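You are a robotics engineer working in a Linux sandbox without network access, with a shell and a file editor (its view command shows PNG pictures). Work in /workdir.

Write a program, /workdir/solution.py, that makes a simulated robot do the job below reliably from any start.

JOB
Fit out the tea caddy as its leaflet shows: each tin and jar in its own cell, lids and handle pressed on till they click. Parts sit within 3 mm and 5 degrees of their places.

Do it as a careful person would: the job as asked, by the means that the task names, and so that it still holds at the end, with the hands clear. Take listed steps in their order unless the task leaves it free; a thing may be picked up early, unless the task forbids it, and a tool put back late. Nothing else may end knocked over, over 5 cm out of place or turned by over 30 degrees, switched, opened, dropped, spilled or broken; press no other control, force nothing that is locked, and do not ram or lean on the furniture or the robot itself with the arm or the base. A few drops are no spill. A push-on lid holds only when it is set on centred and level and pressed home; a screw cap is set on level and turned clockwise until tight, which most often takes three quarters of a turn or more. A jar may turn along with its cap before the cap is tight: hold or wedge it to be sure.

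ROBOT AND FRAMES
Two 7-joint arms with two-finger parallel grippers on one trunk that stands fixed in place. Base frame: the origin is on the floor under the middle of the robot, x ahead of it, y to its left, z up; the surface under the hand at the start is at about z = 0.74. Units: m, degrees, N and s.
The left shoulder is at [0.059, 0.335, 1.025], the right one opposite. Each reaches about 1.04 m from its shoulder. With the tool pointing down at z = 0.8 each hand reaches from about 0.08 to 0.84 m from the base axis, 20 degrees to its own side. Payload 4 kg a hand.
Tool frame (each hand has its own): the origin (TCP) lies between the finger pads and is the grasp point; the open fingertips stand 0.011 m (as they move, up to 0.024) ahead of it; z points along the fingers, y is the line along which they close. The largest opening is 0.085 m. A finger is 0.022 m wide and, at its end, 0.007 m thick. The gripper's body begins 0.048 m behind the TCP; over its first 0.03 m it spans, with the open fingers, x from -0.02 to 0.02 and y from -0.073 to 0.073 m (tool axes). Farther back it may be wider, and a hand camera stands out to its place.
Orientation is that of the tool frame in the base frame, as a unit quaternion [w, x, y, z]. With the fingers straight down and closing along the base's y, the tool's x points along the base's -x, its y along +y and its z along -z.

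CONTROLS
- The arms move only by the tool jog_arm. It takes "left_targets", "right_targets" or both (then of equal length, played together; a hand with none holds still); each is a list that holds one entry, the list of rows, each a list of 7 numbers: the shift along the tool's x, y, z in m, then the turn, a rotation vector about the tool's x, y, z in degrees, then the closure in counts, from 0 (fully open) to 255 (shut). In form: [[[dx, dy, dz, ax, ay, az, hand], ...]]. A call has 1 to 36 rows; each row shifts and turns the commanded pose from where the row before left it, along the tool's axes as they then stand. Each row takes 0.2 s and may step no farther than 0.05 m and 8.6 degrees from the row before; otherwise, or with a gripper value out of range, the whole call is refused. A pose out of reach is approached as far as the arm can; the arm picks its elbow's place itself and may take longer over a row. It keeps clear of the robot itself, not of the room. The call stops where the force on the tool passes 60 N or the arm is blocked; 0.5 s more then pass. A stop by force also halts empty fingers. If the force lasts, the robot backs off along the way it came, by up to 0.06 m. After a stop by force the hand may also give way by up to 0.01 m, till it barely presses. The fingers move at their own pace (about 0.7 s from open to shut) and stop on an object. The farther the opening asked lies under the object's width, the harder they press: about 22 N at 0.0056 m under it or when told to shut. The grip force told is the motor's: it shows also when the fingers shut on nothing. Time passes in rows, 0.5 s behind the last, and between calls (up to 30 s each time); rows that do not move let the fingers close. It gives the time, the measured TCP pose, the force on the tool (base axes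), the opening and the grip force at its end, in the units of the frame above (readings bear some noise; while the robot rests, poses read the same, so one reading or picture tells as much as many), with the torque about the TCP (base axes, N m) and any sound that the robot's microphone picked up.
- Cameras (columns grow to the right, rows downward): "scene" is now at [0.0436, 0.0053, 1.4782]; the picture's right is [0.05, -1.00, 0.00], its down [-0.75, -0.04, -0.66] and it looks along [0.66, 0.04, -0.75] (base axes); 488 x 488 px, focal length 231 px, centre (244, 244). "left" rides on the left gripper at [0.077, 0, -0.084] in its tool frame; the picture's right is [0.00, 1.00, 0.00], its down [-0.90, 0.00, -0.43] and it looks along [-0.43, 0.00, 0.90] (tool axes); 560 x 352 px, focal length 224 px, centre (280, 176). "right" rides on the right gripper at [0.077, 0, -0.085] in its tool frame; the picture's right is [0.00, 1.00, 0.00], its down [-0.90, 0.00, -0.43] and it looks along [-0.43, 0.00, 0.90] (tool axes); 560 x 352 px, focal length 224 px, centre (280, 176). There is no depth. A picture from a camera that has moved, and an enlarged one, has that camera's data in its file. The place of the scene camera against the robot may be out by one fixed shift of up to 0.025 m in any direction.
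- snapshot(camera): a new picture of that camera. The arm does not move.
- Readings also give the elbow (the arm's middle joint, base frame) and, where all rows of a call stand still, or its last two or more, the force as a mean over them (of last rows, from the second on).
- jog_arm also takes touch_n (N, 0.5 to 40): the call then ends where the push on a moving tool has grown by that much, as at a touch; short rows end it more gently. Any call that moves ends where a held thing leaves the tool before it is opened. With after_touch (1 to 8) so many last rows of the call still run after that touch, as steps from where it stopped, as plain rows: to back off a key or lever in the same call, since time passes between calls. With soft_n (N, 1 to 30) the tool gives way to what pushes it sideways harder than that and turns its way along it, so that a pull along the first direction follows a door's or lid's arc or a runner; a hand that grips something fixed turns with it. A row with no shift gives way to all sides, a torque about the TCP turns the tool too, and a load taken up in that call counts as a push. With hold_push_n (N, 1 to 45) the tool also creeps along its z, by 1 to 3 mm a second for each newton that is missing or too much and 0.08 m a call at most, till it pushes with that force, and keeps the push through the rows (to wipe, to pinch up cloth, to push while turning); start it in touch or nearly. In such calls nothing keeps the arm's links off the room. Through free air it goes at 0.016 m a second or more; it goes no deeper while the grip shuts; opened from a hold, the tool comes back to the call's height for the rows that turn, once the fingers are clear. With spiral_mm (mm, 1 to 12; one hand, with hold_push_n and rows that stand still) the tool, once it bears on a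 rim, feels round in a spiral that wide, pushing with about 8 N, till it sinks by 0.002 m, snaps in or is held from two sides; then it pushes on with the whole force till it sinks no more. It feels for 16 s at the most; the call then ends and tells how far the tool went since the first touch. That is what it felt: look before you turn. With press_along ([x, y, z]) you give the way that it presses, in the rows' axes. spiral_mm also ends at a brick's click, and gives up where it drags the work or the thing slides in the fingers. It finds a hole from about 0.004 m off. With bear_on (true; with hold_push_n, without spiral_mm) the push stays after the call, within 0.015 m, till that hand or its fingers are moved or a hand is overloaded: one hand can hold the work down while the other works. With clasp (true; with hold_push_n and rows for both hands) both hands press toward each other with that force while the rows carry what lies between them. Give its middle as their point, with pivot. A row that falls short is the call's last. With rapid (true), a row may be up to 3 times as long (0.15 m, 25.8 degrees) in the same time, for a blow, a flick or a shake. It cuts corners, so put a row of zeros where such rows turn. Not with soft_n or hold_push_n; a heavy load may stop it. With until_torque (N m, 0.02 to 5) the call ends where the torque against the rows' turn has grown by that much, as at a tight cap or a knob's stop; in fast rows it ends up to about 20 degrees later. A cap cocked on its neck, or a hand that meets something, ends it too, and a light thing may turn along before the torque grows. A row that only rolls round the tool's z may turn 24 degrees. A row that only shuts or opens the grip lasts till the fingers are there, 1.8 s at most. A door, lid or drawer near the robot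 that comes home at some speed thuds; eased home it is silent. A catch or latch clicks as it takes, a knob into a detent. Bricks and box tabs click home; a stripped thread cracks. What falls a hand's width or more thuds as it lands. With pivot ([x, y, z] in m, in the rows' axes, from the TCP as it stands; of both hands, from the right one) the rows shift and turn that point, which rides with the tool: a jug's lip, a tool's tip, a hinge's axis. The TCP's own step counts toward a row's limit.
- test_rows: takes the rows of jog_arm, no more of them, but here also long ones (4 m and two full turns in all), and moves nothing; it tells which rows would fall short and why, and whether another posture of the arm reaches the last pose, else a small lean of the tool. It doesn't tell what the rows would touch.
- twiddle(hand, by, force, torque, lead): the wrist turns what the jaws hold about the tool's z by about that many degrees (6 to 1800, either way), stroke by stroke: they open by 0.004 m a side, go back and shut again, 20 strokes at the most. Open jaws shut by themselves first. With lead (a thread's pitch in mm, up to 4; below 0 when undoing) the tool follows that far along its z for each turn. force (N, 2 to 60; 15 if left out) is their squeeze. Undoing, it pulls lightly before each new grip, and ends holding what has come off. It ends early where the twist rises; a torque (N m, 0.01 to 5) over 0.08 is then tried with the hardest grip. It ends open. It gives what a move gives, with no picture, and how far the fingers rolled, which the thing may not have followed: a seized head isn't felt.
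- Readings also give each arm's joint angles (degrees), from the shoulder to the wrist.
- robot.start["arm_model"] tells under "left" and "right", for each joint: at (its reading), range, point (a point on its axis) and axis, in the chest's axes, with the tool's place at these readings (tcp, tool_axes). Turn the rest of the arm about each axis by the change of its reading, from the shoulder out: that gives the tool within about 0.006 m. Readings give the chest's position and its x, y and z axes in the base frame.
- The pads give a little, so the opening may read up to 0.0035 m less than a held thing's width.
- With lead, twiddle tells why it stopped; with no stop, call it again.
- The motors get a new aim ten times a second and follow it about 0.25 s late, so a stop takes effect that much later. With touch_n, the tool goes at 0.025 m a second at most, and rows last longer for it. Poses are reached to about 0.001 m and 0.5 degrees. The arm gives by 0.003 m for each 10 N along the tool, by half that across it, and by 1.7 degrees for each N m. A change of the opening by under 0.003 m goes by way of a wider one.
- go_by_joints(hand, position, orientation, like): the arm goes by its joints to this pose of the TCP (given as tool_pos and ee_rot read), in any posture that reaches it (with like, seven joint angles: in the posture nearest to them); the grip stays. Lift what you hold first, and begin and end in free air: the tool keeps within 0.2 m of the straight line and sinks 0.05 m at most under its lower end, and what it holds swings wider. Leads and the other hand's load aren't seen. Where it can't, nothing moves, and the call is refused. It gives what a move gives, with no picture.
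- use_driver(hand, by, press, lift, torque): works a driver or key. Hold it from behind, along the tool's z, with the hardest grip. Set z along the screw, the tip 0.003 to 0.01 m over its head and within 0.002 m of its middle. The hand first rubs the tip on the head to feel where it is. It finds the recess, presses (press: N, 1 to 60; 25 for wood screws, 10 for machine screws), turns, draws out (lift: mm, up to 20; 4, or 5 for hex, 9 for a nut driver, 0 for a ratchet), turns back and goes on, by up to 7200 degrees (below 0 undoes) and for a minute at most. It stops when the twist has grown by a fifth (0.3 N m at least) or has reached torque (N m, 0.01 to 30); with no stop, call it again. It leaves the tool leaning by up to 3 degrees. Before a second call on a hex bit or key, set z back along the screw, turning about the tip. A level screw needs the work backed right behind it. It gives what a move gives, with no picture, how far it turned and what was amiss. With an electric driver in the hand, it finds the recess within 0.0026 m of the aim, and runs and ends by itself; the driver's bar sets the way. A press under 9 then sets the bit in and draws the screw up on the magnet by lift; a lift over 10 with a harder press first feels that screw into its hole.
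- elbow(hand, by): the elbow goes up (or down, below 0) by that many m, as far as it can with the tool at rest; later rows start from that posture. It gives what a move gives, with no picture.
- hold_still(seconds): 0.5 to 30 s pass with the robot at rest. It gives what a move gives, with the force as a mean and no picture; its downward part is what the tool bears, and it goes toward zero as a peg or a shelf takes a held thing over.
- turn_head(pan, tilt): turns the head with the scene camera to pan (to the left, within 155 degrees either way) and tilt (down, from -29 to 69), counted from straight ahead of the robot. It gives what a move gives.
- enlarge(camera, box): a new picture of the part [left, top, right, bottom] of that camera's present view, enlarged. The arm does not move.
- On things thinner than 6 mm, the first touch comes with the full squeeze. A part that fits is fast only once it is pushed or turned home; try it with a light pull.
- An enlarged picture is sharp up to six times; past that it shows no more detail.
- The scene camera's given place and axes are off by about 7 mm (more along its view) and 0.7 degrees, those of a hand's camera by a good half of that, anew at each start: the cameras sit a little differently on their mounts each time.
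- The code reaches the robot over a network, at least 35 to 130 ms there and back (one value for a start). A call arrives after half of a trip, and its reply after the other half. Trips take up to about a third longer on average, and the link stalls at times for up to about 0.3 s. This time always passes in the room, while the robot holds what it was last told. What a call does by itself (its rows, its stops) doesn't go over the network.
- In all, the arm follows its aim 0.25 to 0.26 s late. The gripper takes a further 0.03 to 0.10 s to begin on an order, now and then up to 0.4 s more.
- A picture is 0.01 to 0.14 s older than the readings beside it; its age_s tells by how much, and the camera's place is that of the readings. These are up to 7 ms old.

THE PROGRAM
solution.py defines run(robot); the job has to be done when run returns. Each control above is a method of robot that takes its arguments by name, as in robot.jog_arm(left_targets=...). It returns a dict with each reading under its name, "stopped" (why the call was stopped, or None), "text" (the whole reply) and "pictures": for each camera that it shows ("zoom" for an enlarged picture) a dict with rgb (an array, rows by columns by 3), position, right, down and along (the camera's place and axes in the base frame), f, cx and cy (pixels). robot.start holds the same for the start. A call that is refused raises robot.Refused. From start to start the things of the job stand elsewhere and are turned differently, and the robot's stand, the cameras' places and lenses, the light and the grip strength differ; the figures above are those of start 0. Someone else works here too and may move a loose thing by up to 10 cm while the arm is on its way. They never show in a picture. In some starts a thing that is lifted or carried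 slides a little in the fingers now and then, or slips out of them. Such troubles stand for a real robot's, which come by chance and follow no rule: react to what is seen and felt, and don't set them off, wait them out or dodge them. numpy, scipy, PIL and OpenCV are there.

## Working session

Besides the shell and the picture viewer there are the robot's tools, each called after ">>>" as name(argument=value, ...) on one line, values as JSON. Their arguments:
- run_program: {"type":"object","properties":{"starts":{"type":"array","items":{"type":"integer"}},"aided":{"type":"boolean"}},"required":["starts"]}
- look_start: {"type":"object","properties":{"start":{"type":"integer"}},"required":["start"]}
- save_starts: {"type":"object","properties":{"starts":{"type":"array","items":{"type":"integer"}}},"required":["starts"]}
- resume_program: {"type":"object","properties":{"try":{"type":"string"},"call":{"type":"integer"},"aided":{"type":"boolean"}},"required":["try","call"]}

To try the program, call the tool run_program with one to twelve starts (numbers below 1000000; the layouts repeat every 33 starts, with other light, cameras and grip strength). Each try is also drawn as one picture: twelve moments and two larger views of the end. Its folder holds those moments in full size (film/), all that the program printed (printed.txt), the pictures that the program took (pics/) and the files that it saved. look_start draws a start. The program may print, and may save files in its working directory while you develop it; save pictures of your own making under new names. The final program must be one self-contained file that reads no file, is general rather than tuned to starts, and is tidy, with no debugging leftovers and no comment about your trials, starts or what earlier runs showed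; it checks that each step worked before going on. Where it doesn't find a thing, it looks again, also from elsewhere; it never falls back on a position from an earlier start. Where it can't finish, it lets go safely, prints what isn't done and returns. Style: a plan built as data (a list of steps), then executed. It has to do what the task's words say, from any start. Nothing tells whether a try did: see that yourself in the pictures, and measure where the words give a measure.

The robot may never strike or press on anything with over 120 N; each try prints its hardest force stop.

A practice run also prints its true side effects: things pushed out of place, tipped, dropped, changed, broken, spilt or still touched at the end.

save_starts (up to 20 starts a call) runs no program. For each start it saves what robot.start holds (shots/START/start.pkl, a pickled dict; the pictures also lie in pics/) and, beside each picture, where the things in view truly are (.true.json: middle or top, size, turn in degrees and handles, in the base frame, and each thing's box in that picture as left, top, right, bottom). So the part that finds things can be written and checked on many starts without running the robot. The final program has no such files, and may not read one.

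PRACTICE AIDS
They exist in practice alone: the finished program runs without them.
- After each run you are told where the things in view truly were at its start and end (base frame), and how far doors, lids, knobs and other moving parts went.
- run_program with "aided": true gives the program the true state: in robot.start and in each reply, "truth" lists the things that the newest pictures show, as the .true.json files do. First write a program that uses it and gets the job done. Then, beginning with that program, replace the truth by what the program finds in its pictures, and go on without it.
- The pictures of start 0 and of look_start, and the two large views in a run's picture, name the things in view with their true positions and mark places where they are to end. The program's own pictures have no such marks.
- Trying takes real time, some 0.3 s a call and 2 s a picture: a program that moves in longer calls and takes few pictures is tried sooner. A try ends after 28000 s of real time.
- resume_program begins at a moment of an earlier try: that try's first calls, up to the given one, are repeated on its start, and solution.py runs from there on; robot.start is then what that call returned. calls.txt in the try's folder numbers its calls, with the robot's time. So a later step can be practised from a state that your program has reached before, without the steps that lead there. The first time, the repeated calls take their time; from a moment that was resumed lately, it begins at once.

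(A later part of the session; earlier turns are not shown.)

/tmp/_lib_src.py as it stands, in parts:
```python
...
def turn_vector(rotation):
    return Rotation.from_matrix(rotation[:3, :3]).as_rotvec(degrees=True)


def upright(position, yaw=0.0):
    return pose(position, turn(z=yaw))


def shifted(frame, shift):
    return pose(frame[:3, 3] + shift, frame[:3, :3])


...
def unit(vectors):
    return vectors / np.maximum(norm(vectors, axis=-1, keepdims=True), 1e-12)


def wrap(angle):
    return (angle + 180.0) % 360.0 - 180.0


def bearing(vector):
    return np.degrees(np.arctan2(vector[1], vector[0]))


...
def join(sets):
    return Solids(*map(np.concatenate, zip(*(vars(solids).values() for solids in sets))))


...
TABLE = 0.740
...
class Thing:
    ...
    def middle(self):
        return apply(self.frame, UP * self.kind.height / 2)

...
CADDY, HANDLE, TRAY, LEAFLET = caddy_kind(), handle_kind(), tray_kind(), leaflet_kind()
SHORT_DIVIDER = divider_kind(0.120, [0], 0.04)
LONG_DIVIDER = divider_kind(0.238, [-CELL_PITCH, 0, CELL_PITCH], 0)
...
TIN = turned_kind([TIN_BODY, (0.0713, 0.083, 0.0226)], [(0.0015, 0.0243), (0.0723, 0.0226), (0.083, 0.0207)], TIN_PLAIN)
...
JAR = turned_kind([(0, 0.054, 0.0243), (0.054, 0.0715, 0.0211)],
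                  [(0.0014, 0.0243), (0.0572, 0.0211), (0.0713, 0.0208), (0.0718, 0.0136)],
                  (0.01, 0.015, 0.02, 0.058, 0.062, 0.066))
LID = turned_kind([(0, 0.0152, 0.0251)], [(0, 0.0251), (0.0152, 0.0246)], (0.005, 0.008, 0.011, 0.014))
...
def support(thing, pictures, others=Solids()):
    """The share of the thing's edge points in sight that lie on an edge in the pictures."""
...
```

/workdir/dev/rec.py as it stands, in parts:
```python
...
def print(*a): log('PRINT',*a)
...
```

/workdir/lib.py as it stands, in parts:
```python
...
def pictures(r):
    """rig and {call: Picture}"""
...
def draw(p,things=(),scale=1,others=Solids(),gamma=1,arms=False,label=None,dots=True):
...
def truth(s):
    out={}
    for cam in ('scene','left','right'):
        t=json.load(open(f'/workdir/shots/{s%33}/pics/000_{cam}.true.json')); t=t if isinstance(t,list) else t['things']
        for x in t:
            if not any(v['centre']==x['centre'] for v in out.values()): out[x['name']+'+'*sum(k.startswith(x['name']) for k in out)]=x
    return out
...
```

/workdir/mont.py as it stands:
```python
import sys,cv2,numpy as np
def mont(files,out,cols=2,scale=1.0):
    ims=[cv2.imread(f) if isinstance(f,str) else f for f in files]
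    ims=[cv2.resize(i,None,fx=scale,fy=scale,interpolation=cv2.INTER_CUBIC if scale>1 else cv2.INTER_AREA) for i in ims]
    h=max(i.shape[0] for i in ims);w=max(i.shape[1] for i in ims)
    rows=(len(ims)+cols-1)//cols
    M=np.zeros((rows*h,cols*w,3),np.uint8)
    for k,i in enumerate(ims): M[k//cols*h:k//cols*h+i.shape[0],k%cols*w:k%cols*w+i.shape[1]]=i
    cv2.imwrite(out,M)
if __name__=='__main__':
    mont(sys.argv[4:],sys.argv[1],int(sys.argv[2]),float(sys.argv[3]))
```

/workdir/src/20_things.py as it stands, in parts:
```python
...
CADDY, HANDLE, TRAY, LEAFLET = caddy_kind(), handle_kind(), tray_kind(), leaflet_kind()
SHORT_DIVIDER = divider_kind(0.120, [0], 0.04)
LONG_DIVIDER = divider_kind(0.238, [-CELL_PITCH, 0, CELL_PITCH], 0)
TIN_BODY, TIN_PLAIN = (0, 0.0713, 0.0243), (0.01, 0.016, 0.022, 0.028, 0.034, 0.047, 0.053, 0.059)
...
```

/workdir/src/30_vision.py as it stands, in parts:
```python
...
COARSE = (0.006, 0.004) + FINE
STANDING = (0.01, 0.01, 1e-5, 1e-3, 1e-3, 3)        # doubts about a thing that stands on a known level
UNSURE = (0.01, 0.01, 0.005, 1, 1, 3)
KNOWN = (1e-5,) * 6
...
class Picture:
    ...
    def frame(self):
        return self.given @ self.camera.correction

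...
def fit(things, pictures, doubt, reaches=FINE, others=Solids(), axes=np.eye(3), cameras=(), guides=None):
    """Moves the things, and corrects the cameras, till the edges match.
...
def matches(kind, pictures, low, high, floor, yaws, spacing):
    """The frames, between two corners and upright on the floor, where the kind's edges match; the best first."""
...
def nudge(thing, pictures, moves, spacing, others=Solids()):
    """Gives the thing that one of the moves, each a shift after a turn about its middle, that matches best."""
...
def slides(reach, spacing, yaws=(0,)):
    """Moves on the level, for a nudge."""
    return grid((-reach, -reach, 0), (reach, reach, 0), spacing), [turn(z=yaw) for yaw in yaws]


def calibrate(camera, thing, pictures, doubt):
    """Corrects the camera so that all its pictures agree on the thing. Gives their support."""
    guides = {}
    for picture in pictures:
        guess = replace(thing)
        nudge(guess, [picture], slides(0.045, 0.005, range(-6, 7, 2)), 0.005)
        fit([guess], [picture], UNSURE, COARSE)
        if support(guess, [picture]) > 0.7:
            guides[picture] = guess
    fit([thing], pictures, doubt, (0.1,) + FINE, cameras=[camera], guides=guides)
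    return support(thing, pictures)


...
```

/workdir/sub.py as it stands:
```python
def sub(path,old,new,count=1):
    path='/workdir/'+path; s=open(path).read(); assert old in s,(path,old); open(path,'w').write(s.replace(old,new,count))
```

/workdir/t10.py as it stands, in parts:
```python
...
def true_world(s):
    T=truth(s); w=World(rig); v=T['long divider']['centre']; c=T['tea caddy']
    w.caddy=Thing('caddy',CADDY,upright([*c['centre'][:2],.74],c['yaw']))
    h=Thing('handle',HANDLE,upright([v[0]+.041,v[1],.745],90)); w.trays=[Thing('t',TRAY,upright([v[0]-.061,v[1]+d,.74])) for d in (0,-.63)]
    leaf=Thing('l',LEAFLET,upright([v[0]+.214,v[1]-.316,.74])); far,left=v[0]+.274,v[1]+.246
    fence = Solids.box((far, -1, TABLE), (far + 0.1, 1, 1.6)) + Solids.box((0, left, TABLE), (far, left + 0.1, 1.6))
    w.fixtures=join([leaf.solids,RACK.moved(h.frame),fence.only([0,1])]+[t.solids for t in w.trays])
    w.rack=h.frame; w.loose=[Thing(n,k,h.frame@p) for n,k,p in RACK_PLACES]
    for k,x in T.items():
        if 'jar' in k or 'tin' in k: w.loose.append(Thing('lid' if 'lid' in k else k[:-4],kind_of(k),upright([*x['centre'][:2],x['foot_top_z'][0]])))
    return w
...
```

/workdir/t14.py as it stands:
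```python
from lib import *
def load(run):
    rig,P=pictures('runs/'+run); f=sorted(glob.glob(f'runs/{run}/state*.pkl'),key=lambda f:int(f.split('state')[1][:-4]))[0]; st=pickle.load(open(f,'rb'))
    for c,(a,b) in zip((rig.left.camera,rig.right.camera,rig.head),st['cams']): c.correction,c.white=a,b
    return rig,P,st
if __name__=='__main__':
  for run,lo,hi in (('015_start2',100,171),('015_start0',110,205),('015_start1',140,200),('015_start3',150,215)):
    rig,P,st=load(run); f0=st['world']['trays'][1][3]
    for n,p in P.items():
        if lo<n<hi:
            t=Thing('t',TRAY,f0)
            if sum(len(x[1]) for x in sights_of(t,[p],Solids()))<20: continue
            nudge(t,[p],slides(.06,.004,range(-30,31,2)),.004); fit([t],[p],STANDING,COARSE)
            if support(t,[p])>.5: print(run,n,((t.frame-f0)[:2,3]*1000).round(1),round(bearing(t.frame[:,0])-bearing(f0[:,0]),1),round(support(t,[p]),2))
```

View /workdir/v/a.png

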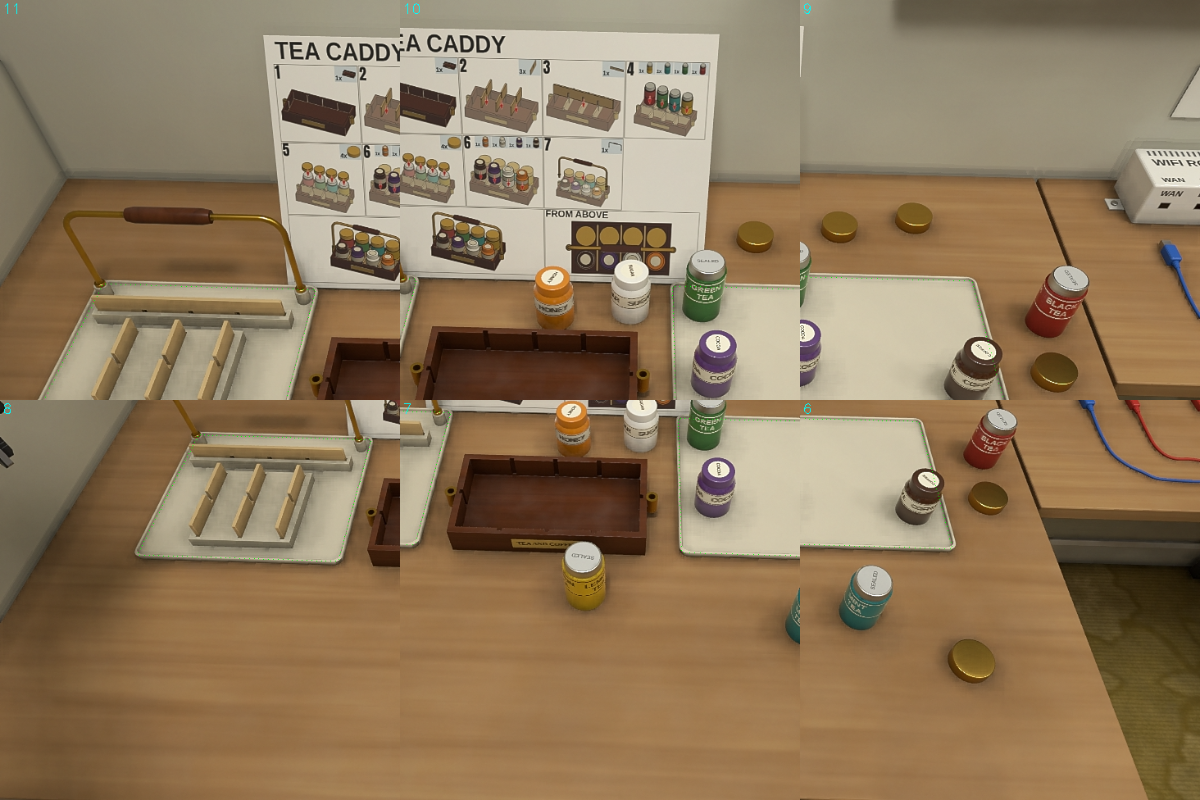

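```bash
cd /workdir && cat > t16.py <<'E'
from t14 import *
for run in sys.argv[1:]:
    rig,P,st=load(run); scene=[P[n] for n in sorted(P)[:6]]; s=int(run.split('start')[1]); T=truth(s)
    c=Thing('c',CADDY,st['world']['caddy'][3]); print(run,'caddy',(c.middle-T['tea caddy']['centre'])*1000,'corr',rig.head.correction[:3,3]*1000,turn_vector(rig.head.correction),'supp',round(support(c,scene),2))
    errs=[]
    for x in st['world']['loose']:
        t=Thing(x[1],{'TIN':TIN,'JAR':JAR,'LID':LID,'HANDLE':HANDLE,'SHORT_DIVIDER':SHORT_DIVIDER,'LONG_DIVIDER':LONG_DIVIDER}[x[2]],x[3]); b=min(T.values(),key=lambda v:norm(v['centre']-t.middle))
        if norm(b['centre']-t.middle)<.02: errs.append((t.middle[:2].round(2).tolist(),((t.middle-b['centre'])[:2]*1000).round().tolist()))
    print(' '.join(f'{a}{b}' for a,b in sorted(errs,key=lambda e:e[0][1])[::2]).replace('.0,',',').replace('.0]',']').replace(' ',''))
E
python t16.py 016_start5 016_start0 016_start1 016_start2 016_start3; python - <<'E'
from t14 import *
rig,P,st=load('016_start5'); c=Thing('c',CADDY,st['world']['caddy'][3]); ns=sorted(P)
cv2.imwrite('v/a.png',np.hstack([draw(P[ns[1]],[c],2)[:560,200:800],draw(P[ns[4]],[c],2)[416:,:600]]))
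E
```

```text
016_start5 caddy [-0.0604  0.0881 -0.1002] corr [-18.4803 -17.8491   0.081 ] [-1.6846 -0.2683 -0.212 ] supp 0.68
[0.66,-0.44][-0,-8][0.85,-0.32][-3,-3][0.7,-0.17][-2,0][0.71,-0][0,0][0.72,0.16][1,4][0.61,0.35][4,3][0.7,0.42][3,6]
016_start0 caddy [-0.1271 -0.8046 -0.1009] corr [-22.7585   6.5062  12.5451] [-0.7788 -0.5147  0.6915] supp 0.99
[0.69,-0.45][-1,-2][0.64,-0.31][-0,-1][0.56,-0.26][-1,-1][0.92,-0.17][-1,-2][0.55,-0.16][-1,-1][0.68,-0][0,-1][0.7,0.41][1,-2][0.61,0.47][1,-2]
016_start1 caddy [ 0.4403 -0.2343 -0.0999] corr [-23.0639   1.1766  -2.718 ] [-0.108  0.271  0.708] supp 0.98
[0.67,-0.47][-5,-1][0.58,-0.26][-2,-0][0.83,-0.23][-2,-2][0.44,-0.18][-2,1][0.57,-0.16][-1,0][0.72,-0][-0,-2][0.7,0.36][3,-2][0.61,0.42][4,-1]
016_start2 caddy [ 0.2354  0.3707 -0.1002] corr [12.256  -4.3442  5.1261] [-0.5406  0.2011  0.7454] supp 0.97
[0.82,-0.38][-0,0][0.9,-0.31][0,1][0.62,-0.25][0,1][0.88,-0.22][0,0][0.36,-0.12][1,1][0.7,0.08][-0,-1][0.7,0.41][0,-1][0.61,0.47][1,-0]
016_start3 caddy [-0.1066 -0.5548 -0.1001] corr [-14.4639  10.9924   7.2525] [-0.1689 -0.2551  0.3633] supp 0.98
[0.66,-0.44][-1,1][0.81,-0.31][-1,0][0.65,-0.27][-0,1][0.84,-0.19][-0,-0][0.41,-0.09][0,1][0.68,0.08][-0,-0][0.7,0.41][1,-1][0.61,0.47][1,-1]
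```

View /workdir/v/a.png

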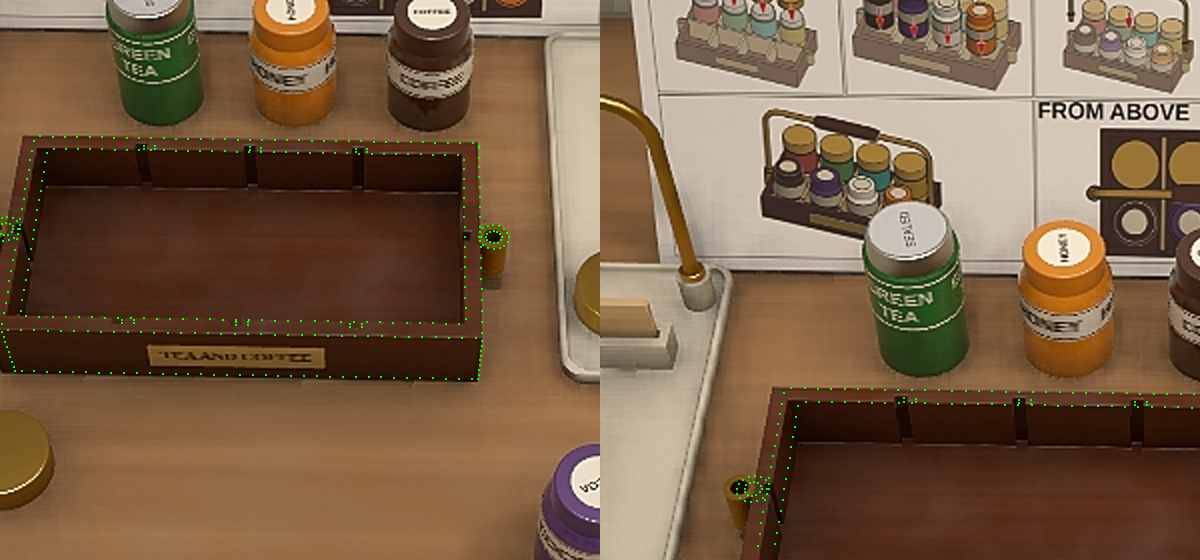

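```bash
cd /workdir && python - <<'E'
from sub import sub
sub('src/30_vision.py','''        guess = replace(thing)
        nudge(guess, [picture], slides(0.045, 0.005, range(-6, 7, 2)), 0.005)
        fit([guess], [picture], UNSURE, COARSE)
        if support(guess, [picture]) > 0.7:
            guides[picture] = guess
''','''        ray, supports = unit(thing.middle - picture.eye) * camera.doubt[2], {}
        for depth in (0, -0.7, 0.7, -1.4, 1.4):
            guess = replace(thing, frame=shifted(thing.frame, ray * depth))
            nudge(guess, [picture], slides(0.045, 0.005, range(-6, 7, 2)), 0.005)
            fit([guess], [picture], UNSURE, COARSE)
            supports[guess] = support(guess, [picture])
            if not 0 < supports[guess] < 0.9:
                break
        if max(supports.values()) > max(0.7, support(thing, [picture]) - 0.1):
            guides[picture] = max(supports, key=supports.get)
''')
E
cat > t17.py <<'E'
from lib import *
import time
for d in sys.argv[1:]:
    rig,P=pictures(d); s=int(d.split('start')[1]); scene=[P[n] for n in sorted(P)[:6]]; T=truth(s); t0=time.time()
    c=Thing('c',CADDY,next(matches(CADDY, scene, (0.3, -0.3), (0.8, 0.45), TABLE, range(0, 180, 4), 0.008)))
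    a=calibrate(rig.head,c,scene,STANDING); e=(c.middle-T['tea caddy']['centre'])[:2]*1000
    frames = matches(LEAFLET, scene, (0.75, -0.3), (1.05, 0.5), TABLE, (-2, 0, 2), 0.005)
    g=[Thing('l',LEAFLET,f) for f in itertools.islice(frames,6)]
    for x in g: nudge(x, scene, slides(0.009, 0.003, (-2, 0, 2)), 0.003); fit([x], scene, STANDING)
    sp=sorted([round(float(support(x,scene)),2) for x in g])[::-1][:2]
    yaw=T['tea caddy']['yaw']; c.frame=upright([*T['tea caddy']['centre'][:2],.74],bearing(c.frame[:,0])+wrap(2*(yaw-bearing(c.frame[:,0])))/2)
    b=calibrate(rig.head,c,scene,KNOWN)
    print(d[5:],round(a,2),e.round(0),'leaf',sp,round(b,2),(rig.head.correction[:3,3]*1000).round(0),round(time.time()-t0))
E
(python t17.py runs/016_* runs/013_start1* > /tmp/a.txt & python t17.py runs/013_start[2-9]* > /tmp/b.txt; wait); cat /tmp/a.txt /tmp/b.txt
```

```text
016_start0 0.99 [  9. -31.] leaf [0.82, 0.56] 0.99 [-18.   5.  13.] 7
016_start1 0.98 [  1. -22.] leaf [0.85, 0.61] 0.98 [-22.   1.  -3.] 8
016_start2 0.97 [-1. 14.] leaf [0.89, 0.71] 0.97 [16. -5.  5.] 7
016_start3 0.98 [ 15. -14.] leaf [0.89, 0.89] 0.98 [-11.  10.   8.] 7
016_start5 0.98 [  8. -23.] leaf [0.84, 0.6] 0.98 [-19.   5.  23.] 7
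016_start6 0.96 [ 1. 24.] leaf [0.83, 0.82] 0.96 [14.  8. 21.] 7
013_start1 0.98 [  1. -22.] leaf [0.85, 0.62] 0.98 [-23.   1.  -3.] 7
013_start13 0.96 [12.  1.] leaf [0.86, 0.86] 0.96 [-4. 20.  3.] 7
013_start16 0.97 [22. 12.] leaf [0.88, 0.69] 0.97 [18. 17. 14.] 7
013_start20 0.97 [ 7. 19.] leaf [0.87, 0.69] 0.97 [10.  2. 13.] 8
013_start22 0.95 [ 3. -4.] leaf [0.89, 0.61] 0.95 [-6.  4. 16.] 7
013_start26 0.95 [ 14. -21.] leaf [0.89, 0.72] 0.95 [-10.  15.  -0.] 8
013_start29 0.97 [ 18. -15.] leaf [0.91, 0.7] 0.97 [-15.  11.   2.] 8
013_start3 0.98 [ 15. -14.] leaf [0.89, 0.89] 0.98 [-12.  10.   8.] 7
013_start30 0.96 [-10.   5.] leaf [0.92, 0.77] 0.96 [  4. -10.  20.] 7
013_start4 0.98 [ 6. -9.] leaf [0.87, 0.86] 0.98 [-9.  9.  8.] 6
013_start7 0.96 [4. 0.] leaf [0.88, 0.86] 0.96 [-3.  5.  3.] 7
013_start9 0.99 [  2. -17.] leaf [0.88, 0.61] 0.99 [-7. -3. 25.] 7
```

```bash
cd /workdir && wc -l src/*.py && grep -n "for depth in" src/30_vision.py && grep -n "def " src/50_world.py | cut -c1-90
```

```text
    9 src/00_head.py
  169 src/10_geometry.py
  146 src/20_things.py
  297 src/30_vision.py
  215 src/40_robot.py
  311 src/50_world.py
  160 src/60_grasps.py
  298 src/70_steps.py
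 1605 total
266:        for depth in (0, -0.7, 0.7, -1.4, 1.4):
11:def best_fitting(name, kind, frames, pictures, count):
21:def tray_colours(frame, pictures, others=Solids()):
26:def pale(colours):
33:    def __init__(self, rig):
40:    def solids(self, *but):
44:    def floor(self, point):
50:    def travel(self, arm, goal):
67:    def park(self, *arms):
72:    def overview(self):
78:    def view(self, arm, target, twist, pitch, distance, points, margin):
86:    def view_caddy(self, arm, choice):
94:    def view_across(self, arm):
99:        def worth(eye):
121:    def survey(self):
141:    def calibrate_hand(self, arm):
151:    def find_fixtures(self, scene):
174:    def find_front(self, pictures):
193:    def balance_white(self, pictures):
199:    def detect(self, pictures, sure):
216:    def suits(self, name, ratings):
222:    def guesses(self, kind, pictures):
234:    def rate(self, guess, pictures):
248:    def search(self, scene=None):
262:    def find_caddy(self, scene):
271:    def shift(self, thing, frame):
276:    def measure(self, thing, pictures, doubt=STANDING, moves=None, axes=np.eye(3)):
291:    def measure_hold(self, arm, pictures):
297:    def measure_in_plane(self, thing, pictures, axes):
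302:    def lose(self, thing):
306:    def check_around(self, middle, pictures, radius):
```

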